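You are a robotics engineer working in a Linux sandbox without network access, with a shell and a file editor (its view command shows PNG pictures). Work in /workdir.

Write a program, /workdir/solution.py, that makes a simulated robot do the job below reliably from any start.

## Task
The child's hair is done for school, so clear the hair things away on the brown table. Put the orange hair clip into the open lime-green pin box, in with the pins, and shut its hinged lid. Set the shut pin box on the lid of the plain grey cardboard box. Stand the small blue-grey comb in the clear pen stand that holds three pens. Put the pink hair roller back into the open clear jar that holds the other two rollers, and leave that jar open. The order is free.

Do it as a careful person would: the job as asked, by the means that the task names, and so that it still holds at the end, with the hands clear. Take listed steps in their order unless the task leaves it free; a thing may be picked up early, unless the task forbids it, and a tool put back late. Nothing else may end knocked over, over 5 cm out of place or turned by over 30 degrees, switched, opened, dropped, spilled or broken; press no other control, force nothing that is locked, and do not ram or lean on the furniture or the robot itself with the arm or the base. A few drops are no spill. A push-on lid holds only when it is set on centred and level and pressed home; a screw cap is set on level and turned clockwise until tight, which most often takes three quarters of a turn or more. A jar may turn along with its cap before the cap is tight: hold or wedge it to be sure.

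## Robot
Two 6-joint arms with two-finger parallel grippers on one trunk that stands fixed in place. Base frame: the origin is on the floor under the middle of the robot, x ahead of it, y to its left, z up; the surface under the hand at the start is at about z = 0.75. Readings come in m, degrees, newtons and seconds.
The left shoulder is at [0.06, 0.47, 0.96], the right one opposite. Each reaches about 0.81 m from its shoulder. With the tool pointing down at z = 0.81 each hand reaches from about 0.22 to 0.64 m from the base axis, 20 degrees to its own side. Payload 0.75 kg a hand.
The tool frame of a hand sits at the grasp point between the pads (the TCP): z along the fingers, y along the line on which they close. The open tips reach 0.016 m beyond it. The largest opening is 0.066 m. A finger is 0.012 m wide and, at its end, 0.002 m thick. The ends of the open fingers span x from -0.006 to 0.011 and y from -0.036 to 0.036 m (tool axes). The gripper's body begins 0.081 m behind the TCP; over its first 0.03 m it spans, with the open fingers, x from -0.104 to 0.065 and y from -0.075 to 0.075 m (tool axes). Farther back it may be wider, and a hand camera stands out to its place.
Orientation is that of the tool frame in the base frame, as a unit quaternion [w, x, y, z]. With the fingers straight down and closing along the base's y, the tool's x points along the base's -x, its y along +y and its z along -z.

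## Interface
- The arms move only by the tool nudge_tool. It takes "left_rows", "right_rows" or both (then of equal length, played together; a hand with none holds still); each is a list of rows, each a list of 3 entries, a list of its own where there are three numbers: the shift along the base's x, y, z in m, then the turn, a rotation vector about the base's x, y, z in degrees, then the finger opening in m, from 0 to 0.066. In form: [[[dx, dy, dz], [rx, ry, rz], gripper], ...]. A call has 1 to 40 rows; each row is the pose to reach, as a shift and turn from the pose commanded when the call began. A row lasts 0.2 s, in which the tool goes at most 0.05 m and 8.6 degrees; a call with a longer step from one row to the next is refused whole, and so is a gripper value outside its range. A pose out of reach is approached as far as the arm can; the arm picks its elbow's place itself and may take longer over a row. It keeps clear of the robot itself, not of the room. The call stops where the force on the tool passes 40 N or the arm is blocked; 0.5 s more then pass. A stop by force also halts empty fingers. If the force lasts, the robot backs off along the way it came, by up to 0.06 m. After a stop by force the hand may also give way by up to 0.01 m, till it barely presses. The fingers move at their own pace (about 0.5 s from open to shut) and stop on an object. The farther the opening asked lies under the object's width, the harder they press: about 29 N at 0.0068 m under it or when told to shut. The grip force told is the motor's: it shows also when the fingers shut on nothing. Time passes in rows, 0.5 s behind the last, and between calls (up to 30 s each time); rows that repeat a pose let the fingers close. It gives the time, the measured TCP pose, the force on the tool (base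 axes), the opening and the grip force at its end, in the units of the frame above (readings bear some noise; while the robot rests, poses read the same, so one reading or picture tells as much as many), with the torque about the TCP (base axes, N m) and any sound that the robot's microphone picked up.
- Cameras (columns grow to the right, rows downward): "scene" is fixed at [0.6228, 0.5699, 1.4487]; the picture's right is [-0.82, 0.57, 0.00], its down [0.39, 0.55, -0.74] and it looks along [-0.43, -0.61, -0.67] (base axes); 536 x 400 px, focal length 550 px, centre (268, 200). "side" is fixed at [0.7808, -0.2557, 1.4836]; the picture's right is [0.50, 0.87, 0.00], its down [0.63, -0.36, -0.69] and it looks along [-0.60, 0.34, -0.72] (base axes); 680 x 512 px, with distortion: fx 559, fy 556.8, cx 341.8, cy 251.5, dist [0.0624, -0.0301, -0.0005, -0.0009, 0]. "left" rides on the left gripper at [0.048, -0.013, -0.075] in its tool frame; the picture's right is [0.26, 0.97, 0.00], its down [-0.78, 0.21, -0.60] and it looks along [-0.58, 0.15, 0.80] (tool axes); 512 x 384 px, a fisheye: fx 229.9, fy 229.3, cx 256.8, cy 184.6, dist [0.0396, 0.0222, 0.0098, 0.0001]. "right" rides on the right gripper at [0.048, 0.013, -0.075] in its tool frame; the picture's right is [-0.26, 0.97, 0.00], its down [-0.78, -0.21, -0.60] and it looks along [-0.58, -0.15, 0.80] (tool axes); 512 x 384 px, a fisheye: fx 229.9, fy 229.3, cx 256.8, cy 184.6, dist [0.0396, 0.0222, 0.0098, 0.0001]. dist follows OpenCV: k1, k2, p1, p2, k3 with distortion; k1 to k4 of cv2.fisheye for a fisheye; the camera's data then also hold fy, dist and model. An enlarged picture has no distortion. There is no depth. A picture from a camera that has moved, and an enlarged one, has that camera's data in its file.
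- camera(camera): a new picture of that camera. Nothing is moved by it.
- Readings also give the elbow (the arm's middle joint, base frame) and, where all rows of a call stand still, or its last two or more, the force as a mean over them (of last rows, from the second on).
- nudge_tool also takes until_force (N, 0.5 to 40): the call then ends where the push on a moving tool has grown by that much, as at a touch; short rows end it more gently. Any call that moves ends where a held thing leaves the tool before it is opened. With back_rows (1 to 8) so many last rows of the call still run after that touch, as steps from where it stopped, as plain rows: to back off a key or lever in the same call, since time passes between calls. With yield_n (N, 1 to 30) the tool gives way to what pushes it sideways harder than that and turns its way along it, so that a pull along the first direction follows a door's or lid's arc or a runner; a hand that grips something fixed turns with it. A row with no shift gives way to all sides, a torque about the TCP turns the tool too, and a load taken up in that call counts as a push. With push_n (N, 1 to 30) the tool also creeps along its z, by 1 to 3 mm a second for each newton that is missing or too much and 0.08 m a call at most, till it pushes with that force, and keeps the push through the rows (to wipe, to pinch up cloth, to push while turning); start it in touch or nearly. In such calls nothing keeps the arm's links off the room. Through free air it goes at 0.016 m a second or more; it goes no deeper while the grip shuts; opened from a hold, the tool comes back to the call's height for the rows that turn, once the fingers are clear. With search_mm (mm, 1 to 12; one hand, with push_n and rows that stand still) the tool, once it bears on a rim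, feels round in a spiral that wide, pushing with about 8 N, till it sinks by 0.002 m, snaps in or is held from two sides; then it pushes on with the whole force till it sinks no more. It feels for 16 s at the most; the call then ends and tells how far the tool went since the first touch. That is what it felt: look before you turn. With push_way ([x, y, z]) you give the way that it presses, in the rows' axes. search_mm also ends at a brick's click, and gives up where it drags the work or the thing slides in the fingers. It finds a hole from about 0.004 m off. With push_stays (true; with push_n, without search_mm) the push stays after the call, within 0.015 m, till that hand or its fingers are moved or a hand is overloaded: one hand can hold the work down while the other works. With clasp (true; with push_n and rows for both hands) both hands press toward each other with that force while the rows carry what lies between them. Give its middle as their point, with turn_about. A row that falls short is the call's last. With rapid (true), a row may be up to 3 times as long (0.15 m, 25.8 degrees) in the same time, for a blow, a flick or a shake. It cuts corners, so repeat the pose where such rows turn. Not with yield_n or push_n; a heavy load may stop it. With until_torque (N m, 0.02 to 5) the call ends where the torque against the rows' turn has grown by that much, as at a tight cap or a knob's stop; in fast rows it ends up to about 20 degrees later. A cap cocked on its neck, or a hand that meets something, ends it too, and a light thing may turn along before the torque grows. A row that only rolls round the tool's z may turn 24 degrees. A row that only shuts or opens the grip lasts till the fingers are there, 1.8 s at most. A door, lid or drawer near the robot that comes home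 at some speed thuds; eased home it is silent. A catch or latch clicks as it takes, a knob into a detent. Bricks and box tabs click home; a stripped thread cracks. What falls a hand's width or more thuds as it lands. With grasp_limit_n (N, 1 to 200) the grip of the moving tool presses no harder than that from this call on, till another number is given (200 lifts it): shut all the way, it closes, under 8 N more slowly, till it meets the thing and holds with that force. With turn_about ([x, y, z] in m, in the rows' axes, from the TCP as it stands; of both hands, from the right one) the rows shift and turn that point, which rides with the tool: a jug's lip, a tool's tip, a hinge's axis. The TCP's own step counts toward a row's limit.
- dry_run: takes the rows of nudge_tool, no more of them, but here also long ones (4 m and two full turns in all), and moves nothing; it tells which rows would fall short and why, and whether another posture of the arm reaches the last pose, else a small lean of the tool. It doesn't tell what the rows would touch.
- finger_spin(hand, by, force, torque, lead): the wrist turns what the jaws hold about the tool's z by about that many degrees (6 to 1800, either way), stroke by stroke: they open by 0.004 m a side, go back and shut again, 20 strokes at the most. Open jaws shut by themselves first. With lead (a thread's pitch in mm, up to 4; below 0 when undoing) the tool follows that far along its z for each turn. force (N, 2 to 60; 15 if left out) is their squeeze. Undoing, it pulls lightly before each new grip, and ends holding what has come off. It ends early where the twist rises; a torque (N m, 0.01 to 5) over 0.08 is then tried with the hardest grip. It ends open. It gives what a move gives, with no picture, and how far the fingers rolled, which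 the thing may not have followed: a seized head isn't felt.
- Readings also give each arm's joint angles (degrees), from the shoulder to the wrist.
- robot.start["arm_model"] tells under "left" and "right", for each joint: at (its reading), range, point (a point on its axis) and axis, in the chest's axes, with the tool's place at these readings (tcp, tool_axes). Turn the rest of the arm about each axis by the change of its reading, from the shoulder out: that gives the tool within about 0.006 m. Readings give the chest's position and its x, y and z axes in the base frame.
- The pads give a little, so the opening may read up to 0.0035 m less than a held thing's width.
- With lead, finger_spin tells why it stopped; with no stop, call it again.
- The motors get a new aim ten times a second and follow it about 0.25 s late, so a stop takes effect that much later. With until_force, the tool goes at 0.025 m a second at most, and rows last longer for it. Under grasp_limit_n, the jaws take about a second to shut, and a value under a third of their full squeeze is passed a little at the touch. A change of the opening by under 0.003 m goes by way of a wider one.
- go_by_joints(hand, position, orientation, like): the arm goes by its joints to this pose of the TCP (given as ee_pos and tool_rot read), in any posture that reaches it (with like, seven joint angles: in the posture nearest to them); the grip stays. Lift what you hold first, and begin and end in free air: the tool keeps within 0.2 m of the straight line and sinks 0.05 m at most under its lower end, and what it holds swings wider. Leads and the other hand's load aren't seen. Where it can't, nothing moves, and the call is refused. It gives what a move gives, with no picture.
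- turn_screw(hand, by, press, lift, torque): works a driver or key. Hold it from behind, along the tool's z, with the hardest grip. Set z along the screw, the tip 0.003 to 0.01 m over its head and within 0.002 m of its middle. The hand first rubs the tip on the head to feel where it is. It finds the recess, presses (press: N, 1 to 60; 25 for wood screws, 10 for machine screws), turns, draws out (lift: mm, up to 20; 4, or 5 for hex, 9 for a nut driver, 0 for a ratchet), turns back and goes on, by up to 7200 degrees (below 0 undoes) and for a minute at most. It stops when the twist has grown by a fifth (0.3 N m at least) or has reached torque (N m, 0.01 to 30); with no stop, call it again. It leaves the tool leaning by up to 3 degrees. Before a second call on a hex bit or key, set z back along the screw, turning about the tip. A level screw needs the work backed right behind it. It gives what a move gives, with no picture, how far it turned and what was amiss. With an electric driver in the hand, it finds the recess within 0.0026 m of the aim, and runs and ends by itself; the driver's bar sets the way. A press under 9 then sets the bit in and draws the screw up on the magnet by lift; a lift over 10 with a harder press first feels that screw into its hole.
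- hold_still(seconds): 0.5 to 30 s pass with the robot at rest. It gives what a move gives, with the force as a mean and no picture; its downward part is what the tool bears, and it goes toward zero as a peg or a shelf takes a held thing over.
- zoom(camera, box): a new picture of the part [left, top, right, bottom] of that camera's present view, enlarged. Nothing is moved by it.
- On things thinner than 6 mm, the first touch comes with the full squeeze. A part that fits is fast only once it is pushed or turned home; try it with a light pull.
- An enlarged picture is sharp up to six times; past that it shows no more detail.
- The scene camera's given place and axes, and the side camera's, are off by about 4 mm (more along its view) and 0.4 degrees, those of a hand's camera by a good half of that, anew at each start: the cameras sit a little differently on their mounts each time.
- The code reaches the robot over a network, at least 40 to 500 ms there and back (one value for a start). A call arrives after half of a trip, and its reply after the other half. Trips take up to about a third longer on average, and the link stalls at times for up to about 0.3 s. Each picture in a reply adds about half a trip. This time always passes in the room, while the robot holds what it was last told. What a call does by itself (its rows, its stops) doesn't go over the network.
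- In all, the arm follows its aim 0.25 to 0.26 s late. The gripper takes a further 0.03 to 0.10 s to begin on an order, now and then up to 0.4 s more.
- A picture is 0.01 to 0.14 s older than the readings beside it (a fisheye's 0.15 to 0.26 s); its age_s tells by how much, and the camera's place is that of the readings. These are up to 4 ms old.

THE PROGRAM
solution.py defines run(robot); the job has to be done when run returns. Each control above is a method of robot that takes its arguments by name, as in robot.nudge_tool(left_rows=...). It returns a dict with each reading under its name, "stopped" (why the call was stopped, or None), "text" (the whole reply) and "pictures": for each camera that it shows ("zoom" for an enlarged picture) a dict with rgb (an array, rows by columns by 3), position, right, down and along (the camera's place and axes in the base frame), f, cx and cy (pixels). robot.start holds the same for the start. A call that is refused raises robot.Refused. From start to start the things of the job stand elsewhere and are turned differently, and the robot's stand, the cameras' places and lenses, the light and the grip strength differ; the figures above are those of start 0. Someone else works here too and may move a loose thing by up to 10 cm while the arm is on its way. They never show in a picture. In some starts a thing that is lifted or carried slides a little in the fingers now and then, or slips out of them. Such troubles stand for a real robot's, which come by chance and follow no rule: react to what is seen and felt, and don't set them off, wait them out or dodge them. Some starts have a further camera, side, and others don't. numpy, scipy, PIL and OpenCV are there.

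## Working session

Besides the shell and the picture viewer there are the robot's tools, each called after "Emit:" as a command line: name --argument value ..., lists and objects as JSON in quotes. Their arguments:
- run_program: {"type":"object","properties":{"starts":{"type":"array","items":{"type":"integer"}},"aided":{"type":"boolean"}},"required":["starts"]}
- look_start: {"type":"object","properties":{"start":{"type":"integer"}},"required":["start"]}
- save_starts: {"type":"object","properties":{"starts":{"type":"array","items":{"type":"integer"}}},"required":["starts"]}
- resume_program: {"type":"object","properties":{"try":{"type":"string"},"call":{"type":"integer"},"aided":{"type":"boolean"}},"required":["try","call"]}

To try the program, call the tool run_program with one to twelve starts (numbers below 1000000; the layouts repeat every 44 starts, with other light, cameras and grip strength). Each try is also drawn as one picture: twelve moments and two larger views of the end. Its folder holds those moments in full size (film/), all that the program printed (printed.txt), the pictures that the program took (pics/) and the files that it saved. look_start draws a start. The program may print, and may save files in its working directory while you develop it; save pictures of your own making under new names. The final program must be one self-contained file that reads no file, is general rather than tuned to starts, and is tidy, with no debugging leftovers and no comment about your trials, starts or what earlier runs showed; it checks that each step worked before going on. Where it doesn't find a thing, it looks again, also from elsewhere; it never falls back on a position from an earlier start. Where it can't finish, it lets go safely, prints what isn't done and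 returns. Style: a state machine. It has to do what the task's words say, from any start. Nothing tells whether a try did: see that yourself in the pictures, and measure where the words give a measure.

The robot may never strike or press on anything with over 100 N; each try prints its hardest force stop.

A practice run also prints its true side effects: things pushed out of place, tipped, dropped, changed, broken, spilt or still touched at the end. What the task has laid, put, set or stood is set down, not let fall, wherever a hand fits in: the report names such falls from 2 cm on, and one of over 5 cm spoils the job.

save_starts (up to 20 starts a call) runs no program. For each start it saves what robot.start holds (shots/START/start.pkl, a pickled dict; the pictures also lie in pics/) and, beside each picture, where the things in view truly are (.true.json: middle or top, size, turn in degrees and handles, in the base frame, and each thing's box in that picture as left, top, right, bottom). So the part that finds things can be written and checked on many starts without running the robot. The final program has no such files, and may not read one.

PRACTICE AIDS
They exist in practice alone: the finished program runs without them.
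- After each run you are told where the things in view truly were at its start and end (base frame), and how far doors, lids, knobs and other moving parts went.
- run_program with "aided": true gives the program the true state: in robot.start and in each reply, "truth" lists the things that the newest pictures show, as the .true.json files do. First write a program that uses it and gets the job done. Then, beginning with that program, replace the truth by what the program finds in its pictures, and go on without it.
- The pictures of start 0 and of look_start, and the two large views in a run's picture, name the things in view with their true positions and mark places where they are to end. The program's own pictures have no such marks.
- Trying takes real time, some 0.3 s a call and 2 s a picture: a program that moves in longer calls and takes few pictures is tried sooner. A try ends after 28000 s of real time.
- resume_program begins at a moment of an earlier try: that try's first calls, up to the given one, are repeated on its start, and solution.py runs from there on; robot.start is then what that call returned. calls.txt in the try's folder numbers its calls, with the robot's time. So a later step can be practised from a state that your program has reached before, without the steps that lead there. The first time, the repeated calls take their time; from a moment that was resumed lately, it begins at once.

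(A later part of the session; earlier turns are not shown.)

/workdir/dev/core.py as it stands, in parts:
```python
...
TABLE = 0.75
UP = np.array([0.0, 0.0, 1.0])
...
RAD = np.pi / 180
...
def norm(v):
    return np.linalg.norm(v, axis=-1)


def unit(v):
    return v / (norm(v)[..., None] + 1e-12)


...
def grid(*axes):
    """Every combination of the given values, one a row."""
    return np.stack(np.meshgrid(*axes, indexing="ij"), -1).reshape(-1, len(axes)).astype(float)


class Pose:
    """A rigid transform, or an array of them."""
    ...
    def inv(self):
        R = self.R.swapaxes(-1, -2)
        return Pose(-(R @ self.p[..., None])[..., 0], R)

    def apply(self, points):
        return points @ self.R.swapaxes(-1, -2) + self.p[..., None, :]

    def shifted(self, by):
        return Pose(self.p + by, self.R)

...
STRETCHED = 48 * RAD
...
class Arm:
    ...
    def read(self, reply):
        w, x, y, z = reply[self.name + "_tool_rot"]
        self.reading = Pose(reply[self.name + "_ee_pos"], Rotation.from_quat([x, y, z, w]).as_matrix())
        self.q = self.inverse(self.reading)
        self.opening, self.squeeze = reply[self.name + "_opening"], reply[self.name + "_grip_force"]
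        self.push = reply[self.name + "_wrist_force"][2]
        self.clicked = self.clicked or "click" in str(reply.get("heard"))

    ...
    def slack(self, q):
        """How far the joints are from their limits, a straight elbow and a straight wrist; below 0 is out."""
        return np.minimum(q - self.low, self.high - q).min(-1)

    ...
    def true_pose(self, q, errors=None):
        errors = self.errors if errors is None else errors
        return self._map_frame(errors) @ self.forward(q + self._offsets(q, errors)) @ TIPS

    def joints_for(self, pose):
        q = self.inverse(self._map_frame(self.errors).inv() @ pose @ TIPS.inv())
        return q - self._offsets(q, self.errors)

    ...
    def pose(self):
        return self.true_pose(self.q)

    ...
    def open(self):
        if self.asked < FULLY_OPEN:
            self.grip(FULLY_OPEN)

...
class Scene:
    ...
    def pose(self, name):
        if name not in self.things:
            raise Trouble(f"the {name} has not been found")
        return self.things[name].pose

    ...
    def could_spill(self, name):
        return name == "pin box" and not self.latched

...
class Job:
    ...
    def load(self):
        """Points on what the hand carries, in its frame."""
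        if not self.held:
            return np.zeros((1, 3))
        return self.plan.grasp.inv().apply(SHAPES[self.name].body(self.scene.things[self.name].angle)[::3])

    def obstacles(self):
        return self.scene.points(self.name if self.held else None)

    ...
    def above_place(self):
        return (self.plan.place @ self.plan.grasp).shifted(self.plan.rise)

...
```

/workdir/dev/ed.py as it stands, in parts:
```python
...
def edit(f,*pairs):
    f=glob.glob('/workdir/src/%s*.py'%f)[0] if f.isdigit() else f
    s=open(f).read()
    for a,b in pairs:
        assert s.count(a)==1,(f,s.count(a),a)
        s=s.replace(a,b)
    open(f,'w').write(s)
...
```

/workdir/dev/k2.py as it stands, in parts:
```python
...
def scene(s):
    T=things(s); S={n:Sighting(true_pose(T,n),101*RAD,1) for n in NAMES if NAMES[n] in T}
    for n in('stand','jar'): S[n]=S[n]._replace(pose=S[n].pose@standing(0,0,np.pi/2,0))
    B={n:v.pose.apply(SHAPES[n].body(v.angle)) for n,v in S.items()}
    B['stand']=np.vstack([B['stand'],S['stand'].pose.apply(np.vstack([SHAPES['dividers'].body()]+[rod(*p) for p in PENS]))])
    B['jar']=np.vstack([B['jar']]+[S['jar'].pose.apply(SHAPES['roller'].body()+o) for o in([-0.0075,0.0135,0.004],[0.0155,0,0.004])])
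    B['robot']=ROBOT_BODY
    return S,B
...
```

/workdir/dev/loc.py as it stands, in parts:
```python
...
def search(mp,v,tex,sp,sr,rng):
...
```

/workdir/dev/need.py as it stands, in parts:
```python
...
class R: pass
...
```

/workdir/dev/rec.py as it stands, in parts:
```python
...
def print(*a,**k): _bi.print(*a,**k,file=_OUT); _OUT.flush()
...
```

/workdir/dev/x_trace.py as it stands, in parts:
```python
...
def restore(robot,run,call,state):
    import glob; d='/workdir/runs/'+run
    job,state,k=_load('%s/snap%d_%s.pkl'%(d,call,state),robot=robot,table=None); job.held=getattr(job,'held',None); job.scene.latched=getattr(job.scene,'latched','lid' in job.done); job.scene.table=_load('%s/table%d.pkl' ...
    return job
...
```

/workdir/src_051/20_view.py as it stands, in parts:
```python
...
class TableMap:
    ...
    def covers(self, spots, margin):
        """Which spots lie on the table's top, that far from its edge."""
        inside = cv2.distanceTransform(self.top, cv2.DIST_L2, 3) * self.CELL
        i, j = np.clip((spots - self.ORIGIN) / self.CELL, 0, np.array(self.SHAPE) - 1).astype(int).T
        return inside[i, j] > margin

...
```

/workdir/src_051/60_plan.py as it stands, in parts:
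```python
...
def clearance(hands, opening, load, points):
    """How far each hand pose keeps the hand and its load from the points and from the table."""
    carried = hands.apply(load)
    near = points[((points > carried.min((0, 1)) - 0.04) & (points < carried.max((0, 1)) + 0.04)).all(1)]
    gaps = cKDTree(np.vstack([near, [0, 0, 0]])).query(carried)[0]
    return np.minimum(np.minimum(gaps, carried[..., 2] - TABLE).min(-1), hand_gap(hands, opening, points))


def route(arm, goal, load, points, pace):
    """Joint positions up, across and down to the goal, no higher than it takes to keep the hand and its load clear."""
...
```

```bash
cd /workdir/dev; python3 rep.py 60 | cut -c1-150
```

```text
##### 060_start164
  roller>jar l6.6 | comb>stand l2.9 | pin box> r8.5 | clip>pin r3.3 | pin box>lid l1.2 | pin box>grey l5.7
      real 437 s, cpu 59 s, calls 231 looks 12F 77F 178F 208 229
##### 060_start165
  roller> r8.5 | roller>jar l5.5
      lowered #72 err [-0.7 2.8 -4.6] 0.4°
  comb>stand l3.0 | pin box> r8.0 | clip>pin r2.8
      lowered #184 err [2.8 1.2 0.2] 0.9°
      lowered #196 err [0.2 2.7 1.3] 0.5°
  pin box>lid r0.9 | pin box>grey l4.8
      lowered #257 err [ 3.7 -2.4 -0.8] 1.2°
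      real 484 s, cpu 71 s, calls 268 looks 112 243
##### 060_start166
  roller> r8.5 | roller>jar l5.2 | comb>stand l3.6
      hold #118 SLID 28.2 q 0.27 0.41 0.41 [-1.9 0.4 4.9] 2.6°
  clip> r13.0 | clip>pin l8.7
      >> #184-185 orange hair clip [-43. -25. 0.] yaw 179.0 175.0 tilt 0
      follow clip #186 [-33.9 -21.3] -2.9° q0.31
  clip>pin l9.5
      follow clip #190 LOST [0. 0.] 0.0° q0.31
      follow clip #191 LOST [0. 0.] 0.0° q0.31
      Trouble: the clip is no longer where it was
      follow clip #211 [-10.1 -6.1] -2.3° q0.58
      pin box (488,-19) 152° q0.44 | grey box (565,125) 45° q0.50 | jar (425,68) 0° q0.44 | stand (346,173) 45° q0.40 | clip (317,-47) -5° q0.58
  pin box> r7.6 | clip>pin r2.7 | pin box>lid r0.8 | pin box>grey l4.7
      !! stopped 324 stopped in row 11 (left hand): the held thing left the tool; the commanded e82
      Trouble: the left arm stopped: stopped in row 11 (left hand): the held thing left the tool; the commanded pose is now the measured one
      follow pin box #345 LOST [0. 0.] 0.0° q0.49 lid 0.0
      stowed pin box False
      Trouble: no way is seen to set the pin box on the grey box
      stowed pin box False
      Trouble: no way is seen to set the pin box on the grey box
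      stowed pin box False
      Trouble: no way is seen to set the pin box on the grey box
      stowed pin box False
      Trouble: no way is seen to set the pin box on the grey box
      stowed pin box False
      Trouble: no way is seen to set the pin box on the grey box
      stowed pin box False
      Not done: set the pin box on the grey box
      real 851 s, cpu 183 s, calls 472 looks 230F 273F
##### 060_start167
  roller>jar l5.7
      SLID jam #54-58 rose 8.1 short 0.1
  comb>stand l4.5
      hold #92 SLID 28.0 q 0.28 0.42 0.39 [-2.6 0.3 2.6] 1.4°
      hold #95 SLID 28.0 q 0.34 0.45 0.43 [-2.8 0.4 2.8] 0.5°
      follow stand #114 [-2. -3.5] -2.7° q0.40
  clip>pin r8.2
      hold #138 SLID 11.5 q 0.45 0.60 0.50 [ 1.7 -0.2 -0.6] -0.1°
  pin box>lid l9.4
      follow pin box #172 [-8.7 -3.6] 2.7° q0.37 lid -0.8
  pin box>grey l4.9
      real 345 s, cpu 50 s, calls 210 looks 11F 69 73 81
##### 060_start168
  roller> r8.6 | roller>jar l5.3
      SLID jam #85-89 rose 4.1 short -0.3
  comb>stand l3.6 | clip>pin r3.5
      >> #145-146 orange hair clip [ 36. -77. 0.] yaw -159.0 174.0 tilt 0
      follow clip #147 [ 36.5 -77. ] -27.4° q0.61
  clip>pin r3.7 | pin box>lid r0.5 | pin box> r9.1 | pin box>grey l4.7
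      real 471 s, cpu 65 s, calls 281 looks 
##### 060_start169
  roller>jar l5.3
      lowered #36 err [-2.1 1.9 -4.3] 0.9°
  comb>stand l3.0 | clip>pin r3.8
      >> #109-110 orange hair clip [4. 7. 0.] yaw 124.0 124.0 tilt 0
      >> #110-111 orange hair clip [34. 56. 0.] yaw 124.0 149.0 tilt 0
      follow clip #112 LOST [0. 0.] 0.0° q0.69
      follow clip #113 [37.5 64. ] 24.6° q0.56
  clip>pin r7.9
      lowered #128 err [3.4 1.9 0.6] 0.8°
      >> #129-130 orange hair clip [4. 5. 0.] yaw 149.0 147.0 tilt 0
  pin box>lid r0.4 | pin box> r8.6
      lowered #195 err [ 2.8 3.2 -0.5] 1.2°
  pin box>grey l4.7
      real 418 s, cpu 49 s, calls 250 looks 6 12F 82 224 231F
##### 060_start170
  roller>jar l5.2 | comb>stand l3.1 | clip> l9.8 | clip>pin r3.9
      >> #144-145 orange hair clip [34. 41. 0.] yaw 156.0 173.0 tilt 0
      follow clip #146 [34.2 40.3] 20.2° q0.64
  clip>pin r5.1 | pin box>lid r0.4
      follow pin box #204 [3.9 2. ] -0.0° q0.53 lid 0.0
  pin box> r8.3 | pin box>grey l4.7
      lowered #271 err [ 2.7 -1.3 0.7] 0.8°
      real 460 s, cpu 60 s, calls 282 looks 12F 218 220 254
##### 060_start171
  roller> r8.6 | roller>jar l5.3 | comb>stand l2.8
      !! stopped 113 stopped in row 6 (left hand): the held thing left the tool; the commanded p e82
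      Trouble: the left arm stopped: stopped in row 6 (left hand): the held thing left the tool; the commanded pose is now the measured one
      pin box (545,-63) 28° q0.47 | grey box (597,96) 45° q0.51 | jar (456,39) 0° q0.44 | stand (378,145) 45° q0.42 | comb (279,6) 44° q0.49 | clip (4
  comb>stand l2.8
      >> #140-141 fine comb [24. 44. 0.] yaw -45.0 -45.0 tilt 90
      >> #141-142 fine comb [10. 19. 0.] yaw -45.0 -45.0 tilt 90
      follow comb #143 [35.1 63.9] 0.2° q0.46
  comb>stand r3.3
      follow stand #186 [-2.8 -3.4] -3.6° q0.41
  clip>pin r3.6
      hold #209 SLID 11.5 q 0.43 0.56 0.58 [ 0.9 0.8 -3.8] 2.0°
  pin box>lid r6.1
      follow pin box #245 [ 4.5 -5.4] 4.7° q0.46 lid -0.6
  pin box> r9.3 | pin box>grey l4.7
      hold #295 SLID 60.1 q 0.13 0.45 0.47 [-2.9 0. 2.8] -8.7°
      !! stopped 296 stopped in row 1 (left hand): the held thing left the tool; the commanded p e63
      Trouble: the left arm stopped: stopped in row 1 (left hand): the held thing left the tool; the commanded pose is now the measured one
      pin box (397,-78) -30° q0.46 | grey box (597,96) 45° q0.51 | jar (456,39) 0° q0.46 | stand (376,142) 43° q0.40
  pin box>grey l5.2
      real 563 s, cpu 85 s, calls 356 looks 112F 263F 295
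```

```bash
cd /workdir/dev; python3 slips.py 060 | head -8; sed -n '/pin box -> grey/,/== survey/p' ../runs/060_start166/out.txt | cut -c1-160 | head -20; cat > /tmp/p.py <<'EOF'
import pickle,numpy as np,sys
np.set_printoptions(precision=3,suppress=True,linewidth=200)
L=[l for l in pickle.load(open('/workdir/runs/060_start166/log.pkl','rb')) if l[0]!='note']
for i in (322,323,324,325):
    l=L[i]; r=l[2]
    if l[0]!='nudge_tool': continue
    print(i,r['left_ee_pos'],r.get('left_joint angles'),r['left_opening'],r.get('heard'),[(t['name'],t['centre'],t['tilt']) for t in r.get('truth') or [] if 'pin box'==t['name']])
    if len(l[1]['left_rows'])>12:
        for k,r in enumerate(l[1]['left_rows']): print('  ',k+1,np.array(r[0]),np.array(r[1]).round(0))
EOF
python3 /tmp/p.py; sed -n '/^# The pin box/,/^$/p;/BOX_/p' ../src/40_things.py | head -40
```

```text
060_start166 pin box > grey box tip z 115 at [333.  73.] lands [309.  54. 782.] dist 30 tilt 86
060_start171 comb > stand tip z 34 at [307.  24.] lands [282.   3. 751.] dist 33 tilt 90
060_start171 pin box > grey box tip z 49 at [376. -69.] lands [400. -82. 760.] dist 28 tilt 0
8 runs
('clip', 'pin box') 10 max z pct [ 97. 140. 163. 178.] mean z [ 67.  92. 129.] rows [24. 28.]
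('clip', None) 2 max z pct [ 81. 101. 121. 126.] mean z [61. 76. 92.] rows [20. 25.]
('comb', 'stand') 21 max z pct [150. 201. 230. 238.] mean z [133. 138. 212.] rows [12. 33.]
('pin box', 'grey box') 15 max z pct [113. 127. 146. 153.] mean z [ 94. 105. 128.] rows [17. 24.]
  plan pin box pin box -> grey box left 4.7 (294,71,12) tilt 10 az -151 cam up => (556,143,75) tilt 10 az -60 cam up
== pick pin box call 307
  follow pin box #310  [-0.4  0.1] 0.2° q0.49 lid 0.0
  follow pin box #314  [-0.1 -0.4] -0.1° q0.49 lid 0.0
  lowered #318 err [0.7 0.3 0.2] 0.3°
  grip #320 59.0 z 11.4 17.2 
== deliver pin box call 322
  hold #323  59.0 q 0.48 0.48 0.48 [-0.1 -0.   0. ] -0.4°
  placing grey box (555,144,74) tilt 10 az -57 cam up rel [ 0.  0. 63.] 0.0s
   !! stopped 324 stopped in row 11 (left hand): the held thing left the tool; the commanded  e82
Trouble: the left arm stopped: stopped in row 11 (left hand): the held thing left the tool; the commanded pose is now the measured one
== recover pin box call 324
== survey pin box call 326
322 [0.302, 0.074, 0.8043] [54.7, 33.9, 0.0, 91.5, 11.2, 54.5, 77.2] 0.059 None [('pin box', [0.278, 0.06, 0.79], 1)]
324 [0.3331, 0.0726, 0.8811] [52.1, 29.7, 0.0, 82.2, 8.9, 67.6, 89.9] 0.0071 None [('pin box', [0.309, 0.054, 0.782], 86)]
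   1 [-0.     0.     0.014] [-0. -0. -0.]
   2 [-0.001  0.001  0.028] [-0. -0. -0.]
   3 [-0.001  0.001  0.042] [-0. -0. -0.]
   4 [-0.002  0.001  0.056] [-0. -0. -0.]
   5 [-0.004  0.001  0.07 ] [-0. -0. -0.]
   6 [-0.004  0.001  0.084] [-0. -0. -0.]
   7 [-0.004  0.001  0.084] [-0. -0. -0.]
   8 [0.016 0.004 0.063] [2. 1. 7.]
   9 [0.036 0.005 0.064] [ 2.  1. 14.]
   10 [0.056 0.007 0.065] [ 2.  1. 21.]
   11 [0.076 0.01  0.066] [ 2.  1. 28.]
   12 [0.096 0.014 0.066] [ 2.  1. 35.]
   13 [0.116 0.019 0.067] [ 2.  2. 42.]
   14 [0.136 0.025 0.067] [ 2.  2. 49.]
   15 [0.155 0.033 0.067] [ 1.  2. 56.]
   16 [0.175 0.041 0.068] [ 1.  2. 63.]
   17 [0.193 0.05  0.068] [ 1.  2. 71.]
   18 [0.212 0.06  0.068] [-0.  3. 78.]
   19 [0.23  0.071 0.068] [-1.  3. 85.]
   20 [0.247 0.084 0.068] [-2.  4. 92.]
   21 [0.247 0.084 0.068] [-2.  4. 92.]
   22 [0.246 0.085 0.055] [-1.  4. 92.]
325 [0.3318, 0.0732, 0.8805] [52.2, 29.7, 0.0, 82.4, 8.9, 67.6, 89.5] 0.0004 None [('pin box', [0.309, 0.054, 0.782], 86)]
BOX_HEIGHT, BOX_FLOOR, SHUT_HEIGHT, AJAR = 0.02, 0.004, 0.0267, 5 * RAD
BOX = prism(0.0625, 0.0557, 0.0078, 0, BOX_HEIGHT)
GREY_BOX_HEIGHT = 0.063
                     body=np.vstack([walls(BOX), walls(prism(0.0575, 0.051, 0.0055, 0.01, BOX_HEIGHT), 0.003)])),
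    "grey box": Shape(paleness, rims=[(outline(0.092, 0.072, 0.001, GREY_BOX_HEIGHT), 1)],
                      body=block(prism(0.092, 0.072, 0.001, 0, GREY_BOX_HEIGHT), 0.008)),
```

View /workdir/runs/060_start166/film.png

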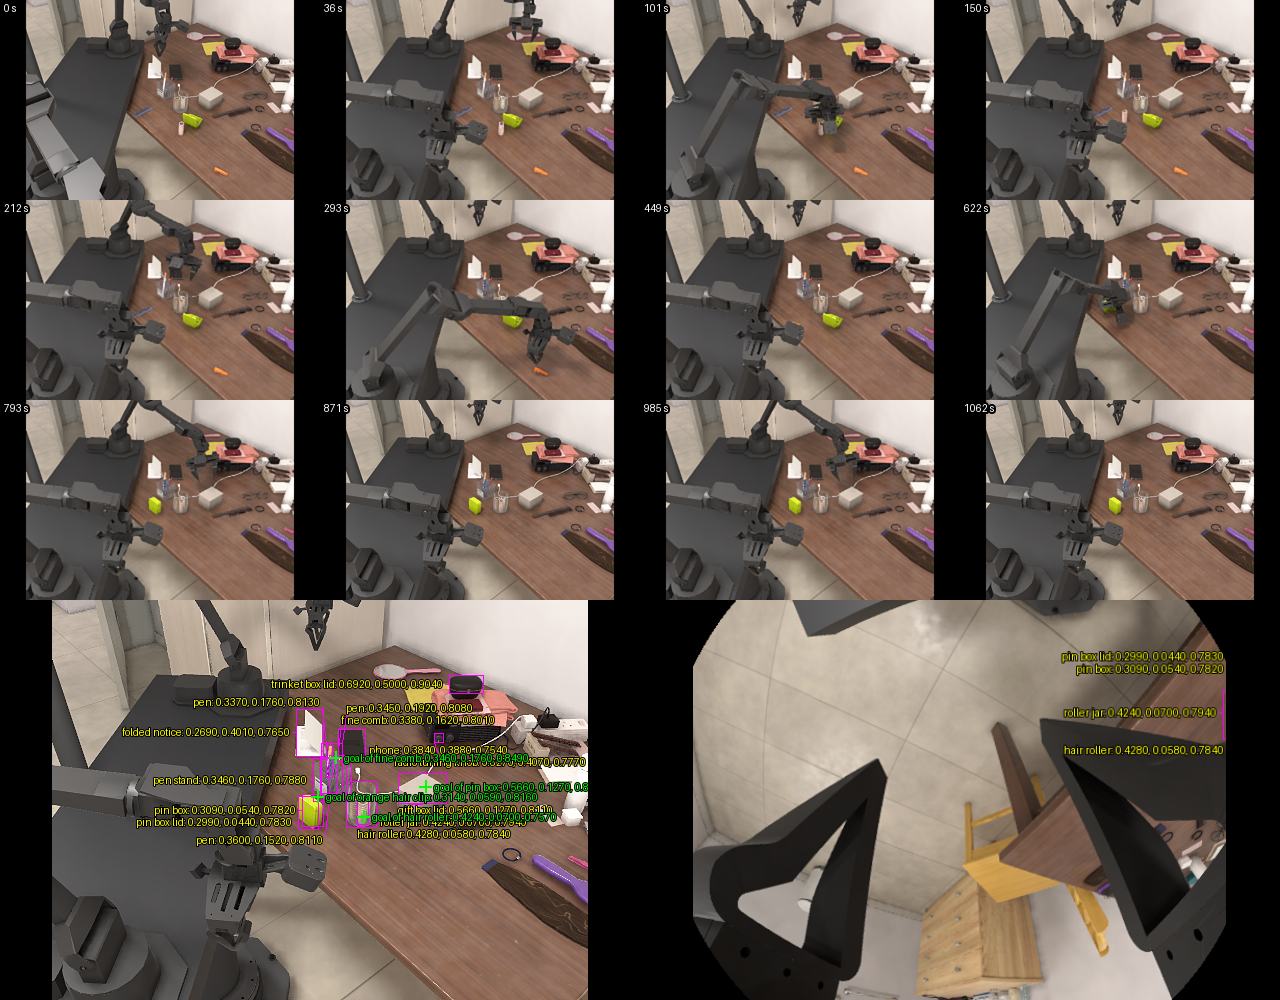

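```bash
cd /workdir; sed -n 40,152p src/40_things.py
```

```text
    """Brightness counts too, since orange washes out to a pale yellow in strong light."""
    light, rg, gb = view.cue(View.tones)
    return 2 * np.clip(np.minimum(gb + 0.4 * np.clip(light, -0.3, 0.6) - 0.1, 2 * (rg + 0.3)), 0, 0.5)


def warmth(view):
    r, g, b = view.relative().transpose(2, 0, 1)
    return 0.6 * (2.3 * r - g - b) + 1.5 * view.cue(orangeness)


def blueness(view):
    """White counts against it, since glare is bluer than wood too."""
    light, rg, gb = view.cue(View.tones)
    glare = np.clip(light - 0.3, 0, 1) + np.clip(blur(np.float32(view.rgb[..., 1]), 0.6) - 170, 0, None) / 57
    return 5 * np.clip(np.minimum(-gb, -1.5 * rg), -0.1, 0.5) - glare


def deep_blue(view):
    _, rg, gb = view.cue(View.tones)
    return (gb < -0.2) & (rg < -0.19)


def pinkness(view):
    """Pale pink only: a deep or dark pink doesn't count."""
    light, rg, gb = view.cue(View.tones)
    return 0.5 * light + 4 * np.clip(np.min([0.5 * light, 0.05 - gb, gb + 0.45, 0.1 - rg, 2 * (rg + 0.35)], 0), 0, 0.25)


def paleness(view):
    light, rg, _ = view.cue(View.tones)
    return light + 2 * np.clip(-rg, 0, 0.3)


def brightness(view):
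    return view.cue(View.tones)[0]


def haze(view):
    light, rg, _ = view.cue(View.tones)
    return light + 8 * np.clip(-rg, -0.1, 0.25)


class Shape:
    """A thing's model, with its origin under its middle.

    The cue is high on the thing and low around it. Solids are convex and known by their silhouettes; rims are
    level loops, with the sign of the cue's step from outside to inside; a lid is solids that swing on the hinge.
    The body is points on its surface.
    It looks the same after a turn by 1 / turns of a circle; 0 stands for a round thing.
    """

    def __init__(self, cue, solids=(), rims=(), body=None, turns=2, lid=()):
        self.cue, self.solids, self.rims, self.turns, self.lid = cue, list(solids), list(rims), turns, lid
        self.points = walls(solids[0]) if body is None else body
        self.girth = np.ptp(self.points[:, :2], axis=0).min() / 2

    def parts(self, angle):
        return self.solids + [swung(part, angle) for part in self.lid] + [rim for rim, _ in self.rims]

    def body(self, angle=0.0):
        return np.vstack([self.points, swung(LID_BODY, angle)]) if self.lid else self.points


def swung(points, angle):
    """Points of the pin box's lid, given from its hinge, with the lid open by the angle."""
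    return Pose(HINGE, turn(0, -angle)).apply(points)


HINGE = np.array([0, 0.030, 0.02])
BOX_HEIGHT, BOX_FLOOR, SHUT_HEIGHT, AJAR = 0.02, 0.004, 0.0267, 5 * RAD
BOX = prism(0.0625, 0.0557, 0.0078, 0, BOX_HEIGHT)
LID = prism(0.064, 0.057, 0.0078, 0.001, 0.0067) - [0, 0.0306, 0]
TAB = prism(0.018, 0.007, 0.0005, 0.001, 0.0035) - [0, 0.061, 0]
BARREL = prism(0.04, 0.004, 0.0005, -0.002, 0.002)
LID_BODY = np.vstack([block(LID), walls(TAB, 0.002), grid([-0.005, 0, 0.005], [-0.06], [-0.006, -0.002])])
CLIP_JAW = np.array([[x, side * y, z] for side in (1, -1)
                     for x, y, z in ((-0.0245, 0.0066, 0.012), (0, 0.0066, 0.0075), (0.025, 0.0055, 0.0025))])
COMB_LENGTH, COMB_WIDTH, COMB_THICKNESS = 0.0977, 0.0288, 0.003
GREY_BOX_HEIGHT = 0.063
ROLLER_RADIUS, ROLLER_HEIGHT = 0.011, 0.06
ROLLER = prism(0.022, 0.022, ROLLER_RADIUS, 0, ROLLER_HEIGHT)
RING = [(circle(0.0114, ROLLER_HEIGHT), 1), (circle(0.008, ROLLER_HEIGHT), -1)]
JAR_HEIGHT, JAR_FLOOR = 0.089, 0.004
STAND_SIDE, STAND_HEIGHT, STAND_FLOOR = 0.0687, 0.077, 0.003
DIVIDERS = [prism(0.002, 0.064, 0, STAND_FLOOR, 0.07) + [0.003, 0, 0],
            prism(0.035, 0.002, 0, STAND_FLOOR, 0.07) + [-0.0145, 0.0155, 0]]

# The red, the orange and the lilac pen: how well a colour fits, and from what height up it has that colour.
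PEN_LENGTH, PEN_RADIUS = 0.133, 0.0042
PEN_COLOURS = ((lambda rg, gb: 2 * np.minimum(rg - 0.3, 1 - 4 * gb), 0.088),
               (lambda rg, gb: 5 * np.minimum(rg + 0.05, gb), 0.088),
               (lambda rg, gb: 14 * np.min([-gb - 0.05, rg - gb + 0.04, 0.1 - rg], 0), 0.0))

SHAPES = {
    "pin box": Shape(greenness, [BOX], turns=1, lid=[LID, TAB, BARREL],
                     body=np.vstack([walls(BOX), walls(prism(0.0575, 0.051, 0.0055, 0.01, BOX_HEIGHT), 0.003)])),
    "clip": Shape(warmth, [np.vstack([outline(0.05, 0.0115, 0.0005, 0), CLIP_JAW])], turns=1,
                  body=walls(prism(0.05, 0.012, 0.0005, 0, 0.008), 0.003)),
    "comb": Shape(blueness, [prism(COMB_LENGTH, COMB_WIDTH, 0.001, 0, COMB_THICKNESS)]),
    "grey box": Shape(paleness, rims=[(outline(0.092, 0.072, 0.001, GREY_BOX_HEIGHT), 1)],
                      body=block(prism(0.092, 0.072, 0.001, 0, GREY_BOX_HEIGHT), 0.008)),
    "roller": Shape(pinkness, [ROLLER], turns=0, body=walls(ROLLER, 0.003)),
    "lying roller": Shape(pinkness, rims=[(outline(ROLLER_HEIGHT, 0.024, 0.001, ROLLER_RADIUS), 1)], body=ROLLER),
    "ring": Shape(brightness, rims=RING, turns=0, body=walls(ROLLER, 0.003)),
    "other ring": Shape(brightness, rims=[(rim * [1, 1, 0], sign) for rim, sign in RING], turns=0, body=ROLLER),
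    "jar": Shape(haze, [np.vstack([circle(0.0335, 0), circle(0.0325, 0.088)])], turns=0,
                 body=np.vstack([walls(prism(0.067, 0.067, 0.0335, 0, JAR_HEIGHT), 0.008),
                                 walls(prism(0.061, 0.061, 0.0305, 0.08, JAR_HEIGHT), 0.003)])),
    "stand": Shape(haze, [prism(STAND_SIDE, STAND_SIDE, 0.003, 0, STAND_HEIGHT)], turns=4,
                   body=np.vstack([walls(prism(STAND_SIDE, STAND_SIDE, 0.003, 0, STAND_HEIGHT), 0.008),
                                   walls(prism(0.0637, 0.0637, 0.001, 0.075, STAND_HEIGHT), 0.003)])),
    "dividers": Shape(haze, DIVIDERS, turns=1, body=np.vstack([walls(d, 0.003) for d in DIVIDERS])),
}
```

```bash
cd /workdir/dev; cat > boxg.py <<'EOF'
from need import *
np.set_printoptions(precision=0,suppress=True,linewidth=200)
for d in sorted(glob.glob('/workdir/runs/05[2348]_*')+glob.glob('/workdir/runs/060_*')):
    for n in sorted(int(re.search(r'snap(\d+)',f)[1]) for f in glob.glob(d+'/snap*_deliver.pkl')):
        job=restore(R(),d.split('/')[-1],n,'deliver')
        if not job.held or job.name!='pin box' or not job.scene.latched: continue
        g=job.plan.grasp; b=job.arm.pose@g.inv(); G=job.scene.pose('grey box').p
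        print(d[14:],n,job.arm.name[0],'G' if job.holder else '-','grasp',g.p*1e3,'pitch %.0f'%(np.arcsin(g.R[0,2])/RAD),'w %.1f'%(job.held.opening*1e3),'from',(b.p-G)[:2]*1e3,'to',(job.plan.place.p-G)[:2]*1e3,'cost %.1f'%job.plan.cost)
EOF
python3 boxg.py
```

```text
052_start140 171 r G grasp [-19.   1.  11.] pitch 20 w 59.0 from [-181. -106.] to [0. 0.] cost 5.1
052_start141 174 l G grasp [21. -1. 12.] pitch -20 w 59.1 from [-152.  -85.] to [0. 0.] cost 8.2
052_start142 175 r - grasp [-19.   1.  13.] pitch 35 w 59.1 from [-153.  -27.] to [-213.  -70.] cost 8.7
052_start142 210 l G grasp [19.  1. 15.] pitch -35 w 59.0 from [-229.  -90.] to [0. 0.] cost 4.6
052_start143 208 r - grasp [23.  1. 11.] pitch -10 w 58.9 from [ -57. -144.] to [-160. -191.] cost 11.5
052_start143 243 l G grasp [21. -0. 15.] pitch -40 w 59.3 from [-156. -188.] to [0. 0.] cost 5.5
052_start144 179 r G grasp [-21.  -0.  14.] pitch 45 w 58.8 from [-105.  -40.] to [0. 0.] cost 4.8
052_start145 205 l G grasp [-18.   1.  11.] pitch 20 w 59.2 from [-220. -159.] to [0. 0.] cost 4.7
052_start146 171 r G grasp [-23.   1.  13.] pitch 45 w 59.0 from [-158.  -84.] to [0. 0.] cost 6.7
052_start147 171 r G grasp [-23.   1.  15.] pitch 45 w 59.1 from [-116. -127.] to [0. 0.] cost 5.3
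053_start148 170 r G grasp [-20.   1.  15.] pitch 45 w 59.1 from [-229. -168.] to [0. 0.] cost 4.9
053_start148 207 r G grasp [-20.   1.  15.] pitch 45 w 59.2 from [-232. -209.] to [0. 0.] cost 5.0
053_start149 211 l G grasp [-22.   1.   9.] pitch 15 w 57.5 from [ -87. -186.] to [0. 0.] cost 4.6
053_start150 243 l G grasp [19.  1. 11.] pitch -25 w 58.9 from [-195. -162.] to [0. 0.] cost 4.7
053_start151 247 l G grasp [-21.   0.  13.] pitch 25 w 59.2 from [-216. -154.] to [0. 0.] cost 4.7
053_start152 251 l G grasp [18.  1. 13.] pitch -25 w 58.9 from [-180. -165.] to [0. 0.] cost 4.8
053_start153 211 r G grasp [-19.   0.  13.] pitch 25 w 59.3 from [-205. -105.] to [0. 0.] cost 4.6
053_start154 168 r G grasp [17.  1. 15.] pitch -30 w 59.1 from [-161. -165.] to [0. 0.] cost 7.3
053_start155 167 r - grasp [20.  1. 12.] pitch -15 w 59.1 from [-129. -233.] to [-149. -208.] cost 8.0
053_start155 204 l G grasp [-20.   1.  11.] pitch 25 w 59.0 from [-148. -208.] to [0. 0.] cost 4.4
054_start156 245 l G grasp [21.  0. 11.] pitch -25 w 58.9 from [-231. -140.] to [0. 0.] cost 4.9
054_start157 164 r - grasp [-21.   1.   9.] pitch 10 w 57.7 from [ -80. -264.] to [-231. -146.] cost 8.9
054_start157 200 l G grasp [-20.   1.  13.] pitch 25 w 59.3 from [-233. -146.] to [0. 0.] cost 4.8
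054_start158 168 r - grasp [-21.   1.  13.] pitch 35 w 59.0 from [ -61. -175.] to [-215. -169.] cost 9.9
054_start158 202 l G grasp [21.  1. 10.] pitch -20 w 59.1 from [-212. -172.] to [0. 0.] cost 5.9
054_start159 166 r - grasp [-20.   0.  10.] pitch 20 w 58.1 from [ -84. -212.] to [-223. -162.] cost 8.6
054_start159 204 l G grasp [20.  0. 10.] pitch -10 w 58.7 from [-220. -161.] to [0. 0.] cost 5.1
054_start160 209 r - grasp [21. -0. 11.] pitch -10 w 59.1 from [-142. -171.] to [-165. -186.] cost 8.8
054_start160 244 l G grasp [22.  0. 12.] pitch -20 w 58.9 from [-163. -186.] to [0. 0.] cost 4.7
054_start161 180 l G grasp [-18.   0.  13.] pitch 31 w 58.8 from [-164. -240.] to [0. 0.] cost 4.9
054_start162 298 l G grasp [21.  1. 14.] pitch -30 w 58.9 from [-132. -192.] to [0. 0.] cost 4.6
054_start162 338 l G grasp [23.  0.  9.] pitch -30 w 57.5 from [-133. -190.] to [0. 0.] cost 4.6
054_start163 171 r - grasp [-19.  -0.  12.] pitch 11 w 59.0 from [ -84. -232.] to [-219. -162.] cost 8.6
054_start163 246 l G grasp [20. -0. 12.] pitch -10 w 59.0 from [-218. -160.] to [0. 0.] cost 4.9
058_start193 305 l G grasp [-20.   0.  11.] pitch 25 w 59.2 from [ -13. -173.] to [0. 0.] cost 5.3
058_start209 334 l G grasp [-19.   1.  11.] pitch 10 w 59.0 from [-265.  -63.] to [0. 0.] cost 4.7
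058_start210 247 l G grasp [18.  0. 11.] pitch -10 w 59.4 from [ -77. -143.] to [0. 0.] cost 8.5
058_start211 298 l G grasp [-22.  -1.   7.] pitch 20 w 57.2 from [ -73. -203.] to [0. 0.] cost 5.0
058_start214 210 r - grasp [-21.   0.   9.] pitch 10 w 57.2 from [ -83. -291.] to [-118. -244.] cost 8.5
058_start214 246 l G grasp [19. -0. 14.] pitch -35 w 59.0 from [-116. -244.] to [0. 0.] cost 4.6
060_start164 209 l G grasp [-20.  -0.  12.] pitch 25 w 59.0 from [-234. -132.] to [0. 0.] cost 5.7
060_start165 244 l G grasp [-18.  -0.  11.] pitch 10 w 58.9 from [-271.  -87.] to [0. 0.] cost 4.8
060_start166 322 l G grasp [-21.   1.  11.] pitch 10 w 59.0 from [-287.  -68.] to [0. 0.] cost 4.7
060_start167 189 l G grasp [-18.   3.  12.] pitch 20 w 59.1 from [ -78. -202.] to [0. 0.] cost 4.9
060_start168 219 r - grasp [-22.   1.  10.] pitch 10 w 57.7 from [ -41. -219.] to [-164. -186.] cost 9.1
060_start168 254 l G grasp [19. -0. 13.] pitch -21 w 59.0 from [-166. -187.] to [0. 0.] cost 4.7
060_start169 183 r - grasp [18.  0. 12.] pitch -10 w 59.3 from [ -62. -279.] to [-200. -183.] cost 8.6
060_start169 225 l G grasp [20.  0. 12.] pitch -20 w 59.2 from [-197. -178.] to [0. 0.] cost 4.7
060_start170 219 r - grasp [-22.   0.   7.] pitch 10 w 57.2 from [ -83. -291.] to [-182. -203.] cost 8.3
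060_start170 255 l G grasp [20. -0. 13.] pitch -21 w 59.0 from [-182. -225.] to [0. 0.] cost 4.7
060_start171 259 r - grasp [-21.   1.  12.] pitch 15 w 58.7 from [ -47. -160.] to [-197. -176.] cost 9.3
060_start171 294 l G grasp [-19.   1.  15.] pitch 26 w 58.8 from [-198. -177.] to [0. 0.] cost 4.7
060_start171 335 l G grasp [-23.  -1.  12.] pitch 19 w 59.0 from [-201. -176.] to [0. 0.] cost 5.2
```

```bash
cd /workdir/dev; sed -n 1,134p ../src/10_base.py | sed -n 14,134p
```

```text
import itertools
from collections import Counter, namedtuple

import cv2
import numpy as np
from scipy.linalg import block_diag
from scipy.ndimage import binary_fill_holes, gaussian_filter1d, minimum_filter1d
from scipy.spatial import cKDTree
from scipy.spatial.transform import Rotation

TABLE = 0.75
UP = np.array([0.0, 0.0, 1.0])
DOWNWARD = np.diag([-1.0, 1.0, -1.0])
RAD = np.pi / 180


class Trouble(Exception):
    """A step did not work out; the state machine decides what to try next."""


# ---------------------------------------------------------------- geometry

def turn(axis, angle):
    """Rotation matrices about coordinate axis 0, 1 or 2, for any array of angles."""
    angle = np.asarray(angle, float)
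    i, j = (axis + 1) % 3, (axis + 2) % 3
    R = np.zeros(angle.shape + (3, 3))
    R[..., axis, axis] = 1
    R[..., i, i] = R[..., j, j] = np.cos(angle)
    R[..., j, i] = np.sin(angle)
    R[..., i, j] = -R[..., j, i]
    return R


def from_rotvec(v):
    return Rotation.from_rotvec(v).as_matrix()


def to_rotvec(R):
    return Rotation.from_matrix(R).as_rotvec()


def wrap(angle):
    return (angle + np.pi) % (2 * np.pi) - np.pi


def norm(v):
    return np.linalg.norm(v, axis=-1)


def unit(v):
    return v / (norm(v)[..., None] + 1e-12)


def blur(image, sigma):
    return cv2.GaussianBlur(image, (0, 0), sigma)


def grid(*axes):
    """Every combination of the given values, one a row."""
    return np.stack(np.meshgrid(*axes, indexing="ij"), -1).reshape(-1, len(axes)).astype(float)


class Pose:
    """A rigid transform, or an array of them."""

    def __init__(self, p=(0, 0, 0), R=np.eye(3)):
        p, R = np.asarray(p, float), np.asarray(R, float)
        shape = np.broadcast_shapes(p.shape[:-1], R.shape[:-2])
        self.p, self.R = np.broadcast_to(p, shape + (3,)), np.broadcast_to(R, shape + (3, 3))

    def __matmul__(self, other):
        return Pose(self.p + (self.R @ other.p[..., None])[..., 0], self.R @ other.R)

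    def __getitem__(self, index):
        return Pose(self.p[index], self.R[index])

    def __len__(self):
        return len(self.p)

    def inv(self):
        R = self.R.swapaxes(-1, -2)
        return Pose(-(R @ self.p[..., None])[..., 0], R)

    def apply(self, points):
        return points @ self.R.swapaxes(-1, -2) + self.p[..., None, :]

    def shifted(self, by):
        return Pose(self.p + by, self.R)

    def nudged(self, step):
        """Shifted by step[:3] and turned about its own origin by the rotation vector step[3:]."""
        return Pose(self.p + step[..., :3], from_rotvec(step[..., 3:]) @ self.R)

    def step_to(self, other):
        return np.concatenate([other.p - self.p, to_rotvec(other.R @ self.R.swapaxes(-1, -2))], -1)

    @property
    def yaw(self):
        return np.arctan2(self.R[..., 1, 0], self.R[..., 0, 0])


def standing(x, y, yaw=0.0, z=TABLE):
    return Pose(np.stack(np.broadcast_arrays(x, y, z), -1), turn(2, yaw))


def upright(pose):
    return abs(pose.R[2, 2]) > 0.7


def pose_spread(metres, degrees):
    """The covariance of a pose that is so uncertain in every direction."""
    return np.diag(np.repeat([metres, degrees * RAD], 3) ** 2)


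def kalman(x, P, H, innovation, noise):
    gain = P @ H.T @ np.linalg.inv(H @ P @ H.T + noise)
    P = P - gain @ H @ P
    return x + gain @ innovation, (P + P.T) / 2
```

```bash
cd /workdir/dev; grep -n "def covers" -A8 ../src/20_view.py; cat > /tmp/e.py <<'EOF'
from ed import *
edit('10',
('''from scipy.spatial import cKDTree
''','''from scipy.sparse import csr_matrix
from scipy.sparse.csgraph import dijkstra
from scipy.spatial import cKDTree
'''))
s=open('../src/60_plan.py').read().rstrip('\n')+'''


def low_route(arm, goal, load, points, table):
    """Joint positions that take a load round tall things, low over the table, where a fall does least harm; or None."""
    way, swing = goal.p - arm.pose.p, arm.joints_for(goal) - arm.q
    count = 1 + int(max(norm(way) / 0.02, np.abs(swing).max() / (9 * RAD)))
    cells = grid(range(count + 1), range(-5, 6), range(-7, 13))
    share, offsets = cells[:, :1] / count, cells[:, 1:] @ [0.02 * unit(np.cross(UP, way)), 0.0125 * UP]
    hands = Pose(arm.pose.p + share * way + offsets, arm.true_pose(arm.q + share * swing).R)
    joints, heights = arm.joints_for(hands), (hands.R[:, 2] @ load.T).min(1) + hands.p[:, 2] - TABLE
    able = (arm.slack(joints) > 0) & (joints[:, 2] > STRETCHED) & (heights > 0.015)
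    ends = np.flatnonzero(~cells[:, 1:].any(1))[[0, -1]]
    if not able[ends].all():
        return None
    gaps = np.zeros(len(cells))
    gaps[able] = clearance(hands[able], arm.opening, load, points)
    costs = heights + 0.03 * (1 + (0.016 / np.maximum(gaps, 0.002)) ** 6) + 0.2 * ~table.covers(hands.p[:, :2], 0.03)
    a, b = cKDTree(cells).query_pairs(1.8, output_type="ndarray").T
    lengths = norm(hands.p[a] - hands.p[b]) + 0.5 * np.abs(joints[a] - joints[b]).max(1) ** 2
    linked = np.minimum(gaps[a], gaps[b]) > 0.002
    graph = csr_matrix(((lengths * (costs[a] + costs[b]))[linked], (a[linked], b[linked])), (len(cells),) * 2)
    chain, onward = [ends[0]], dijkstra(graph, directed=False, indices=ends[1], return_predecessors=True)[1]
    while onward[chain[-1]] >= 0:
        chain.append(onward[chain[-1]])
    if chain[-1] != ends[1]:
        return None
    marks = np.r_[0, np.cumsum(np.maximum(np.abs(np.diff(joints[chain], axis=0)).max(1) / (3.5 * RAD),
                                          norm(np.diff(hands.p[chain], axis=0)) / 0.016))]
    path = np.transpose([np.interp(np.arange(-1.5, marks[-1] + 2.5, 0.5), marks, each) for each in joints[chain].T])
    path = gaussian_filter1d(path, 1.2, axis=0, mode="nearest")
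    clear = clearance(arm.true_pose(path), arm.opening, load, points).min() > min(0.013, gaps[ends].min() - 0.0005)
    return path[3::2] if clear else None
'''
open('../src/60_plan.py','w').write(s)
EOF
PYTHONPATH=. python3 /tmp/e.py; python3 build.py x_trace.py rec.py; cat > low.py <<'EOF'
from need import *
np.set_printoptions(precision=0,suppress=True,linewidth=200)
def stats(arm,path,load,points):
    path=np.vstack([arm.q,path]); P=arm.true_pose(path); z=P.apply(load)[...,2].min(-1)-TABLE
    d=norm(np.diff(P.p,axis=0)); g=clearance(P,arm.opening,load,points)
    dq=np.diff(path,axis=0); rev=sum((np.diff(np.sign(c[np.abs(c)>0.05*RAD]))!=0).sum() for c in dq.T[:3])
    return z.max()*1e3,(np.clip(z[1:]-0.045,0,None)*d).sum()*1e4,d.sum()*1e3,len(path),g[2:-2].min()*1e3 if len(g)>4 else 99,rev,path[:,2].min()/RAD
out={}; none={}; T=[]; PATHS=[]
for d in sorted(sum([glob.glob('/workdir/runs/%s_*'%p) for p in sys.argv[1:]],[])):
    for f in glob.glob(d+'/snap*_deliver.pkl'):
        n=int(re.search(r'snap(\d+)',f)[1]); job=restore(R(),d.split('/')[-1],n,'deliver')
        if not job.held or job.tries['holding']: continue
        a=job.arm,job.above_place().shifted(0.012*UP),job.load(),job.obstacles(); k=(job.name,job.holder,job.scene.could_spill(job.name))
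        old=route(*a,3.5*RAD); t=time.time(); new=low_route(*a,job.scene.table); T.append(time.time()-t)
        if new is None: none.setdefault(k,[]).append('%s e%.0f/%.0f s%.0f'%(d[-3:],job.arm.q[2]/RAD,job.arm.joints_for(a[1])[2]/RAD,min(job.arm.slack(job.arm.q),job.arm.slack(job.arm.joints_for(a[1])))/RAD)); continue
        assert np.abs(new[-1]-old[-1]).max()<1e-3,(new[-1]-old[-1])
        out.setdefault(k,[]).append([stats(a[0],p,a[2],a[3]) for p in(old,new)])
        PATHS.append((k,d[-3:],a[3].astype('f4'),[(a[0].true_pose(np.vstack([a[0].q,p])).apply(a[2]).mean(1),a[0].true_pose(np.vstack([a[0].q,p])).apply(a[2])[...,2].min(1)) for p in(old,new)]))
print('columns: max height, exposure, length, rows, min gap, reversals, min elbow')
for k,v in out.items():
    v=np.array(v); print(k,len(v),'old',np.mean(v[:,0],0),'new',np.mean(v[:,1],0),'least gap',v[:,:,4].min(0),'none',none.get(k))
print(np.percentile(T,[50,100])*1e3)
import pickle; pickle.dump(PATHS,open('/tmp/paths.pkl','wb'))
EOF
time python3 low.py 054 058 060
```

```text
152:    def covers(self, spots, margin):
153-        """Which spots lie on the table's top, that far from its edge."""
154-        inside = cv2.distanceTransform(self.top, cv2.DIST_L2, 3) * self.CELL
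155-        i, j = np.clip((spots - self.ORIGIN) / self.CELL, 0, np.array(self.SHAPE) - 1).astype(int).T
156-        return inside[i, j] > margin
157-
158-    def _search(self, view, texture, spread):
159-        """The likeliest camera pose, from the match scores of many small patches."""
160-        window = self._window(view)
columns: max height, exposure, length, rows, min gap, reversals, min elbow
('comb', 'stand', False) 22 old [207. 308. 367.  32.  22.   2.  80.] new [106.  31. 214.  25.  15.   2.  81.] least gap [18. 13.] none ['193 e58/40 s10', '171 e71/72 s22']
('roller', None, False) 10 old [ 57.  35. 139.  11.  30.   1.  57.] new [ 43.   0. 116.  12.  23.   1.  59.] least gap [22. 14.] none None
('clip', 'pin box', False) 17 old [115. 164. 312.  25.  20.   2.  54.] new [ 68.  21. 194.  23.  17.   3.  55.] least gap [13. 10.] none ['209 e63/43 s4', '210 e68/41 s8', '211 e48/56 s7', '214 e59/47 s12', '167 e48/55 s6', '169 e39/67 s6']
('roller', 'jar', False) 17 old [121.  94. 184.  14.  26.   1.  65.] new [121.  60. 154.  14.  18.   1.  69.] least gap [23. 15.] none ['156 e55/61 s11', '158 e46/62 s12', '193 e47/96 s12', '164 e41/61 s9', '169 e56/78 s18']
('pin box', None, False) 10 old [ 47.   3. 138.  14.  28.   0.  61.] new [ 42.   0. 132.  18.  22.   1.  61.] least gap [23. 19.] none None
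('pin box', 'grey box', False) 17 old [116. 196. 335.  19.  26.   2.  53.] new [109. 113. 285.  23.  17.   4.  53.] least gap [16. 15.] none ['156 e68/52 s18', '158 e59/43 s14', '159 e73/44 s15', '163 e72/43 s14', '210 e34/52 s4', '166 e91/53 s19']
('clip', None, False) 6 old [ 80. 124. 263.  20.  22.   2.  55.] new [ 46.   4. 188.  22.  18.   2.  58.] least gap [14. 14.] none None
('pin box', None, True) 4 old [114. 235. 414.  24.  25.   2.  50.] new [ 42.   0. 284.  24.  17.   3.  51.] least gap [17. 14.] none ['156 e40/82 s6', '162 e39/86 s4']
[131. 665.]
real	0m29.057s
user	0m28.565s
sys	0m0.318s
```

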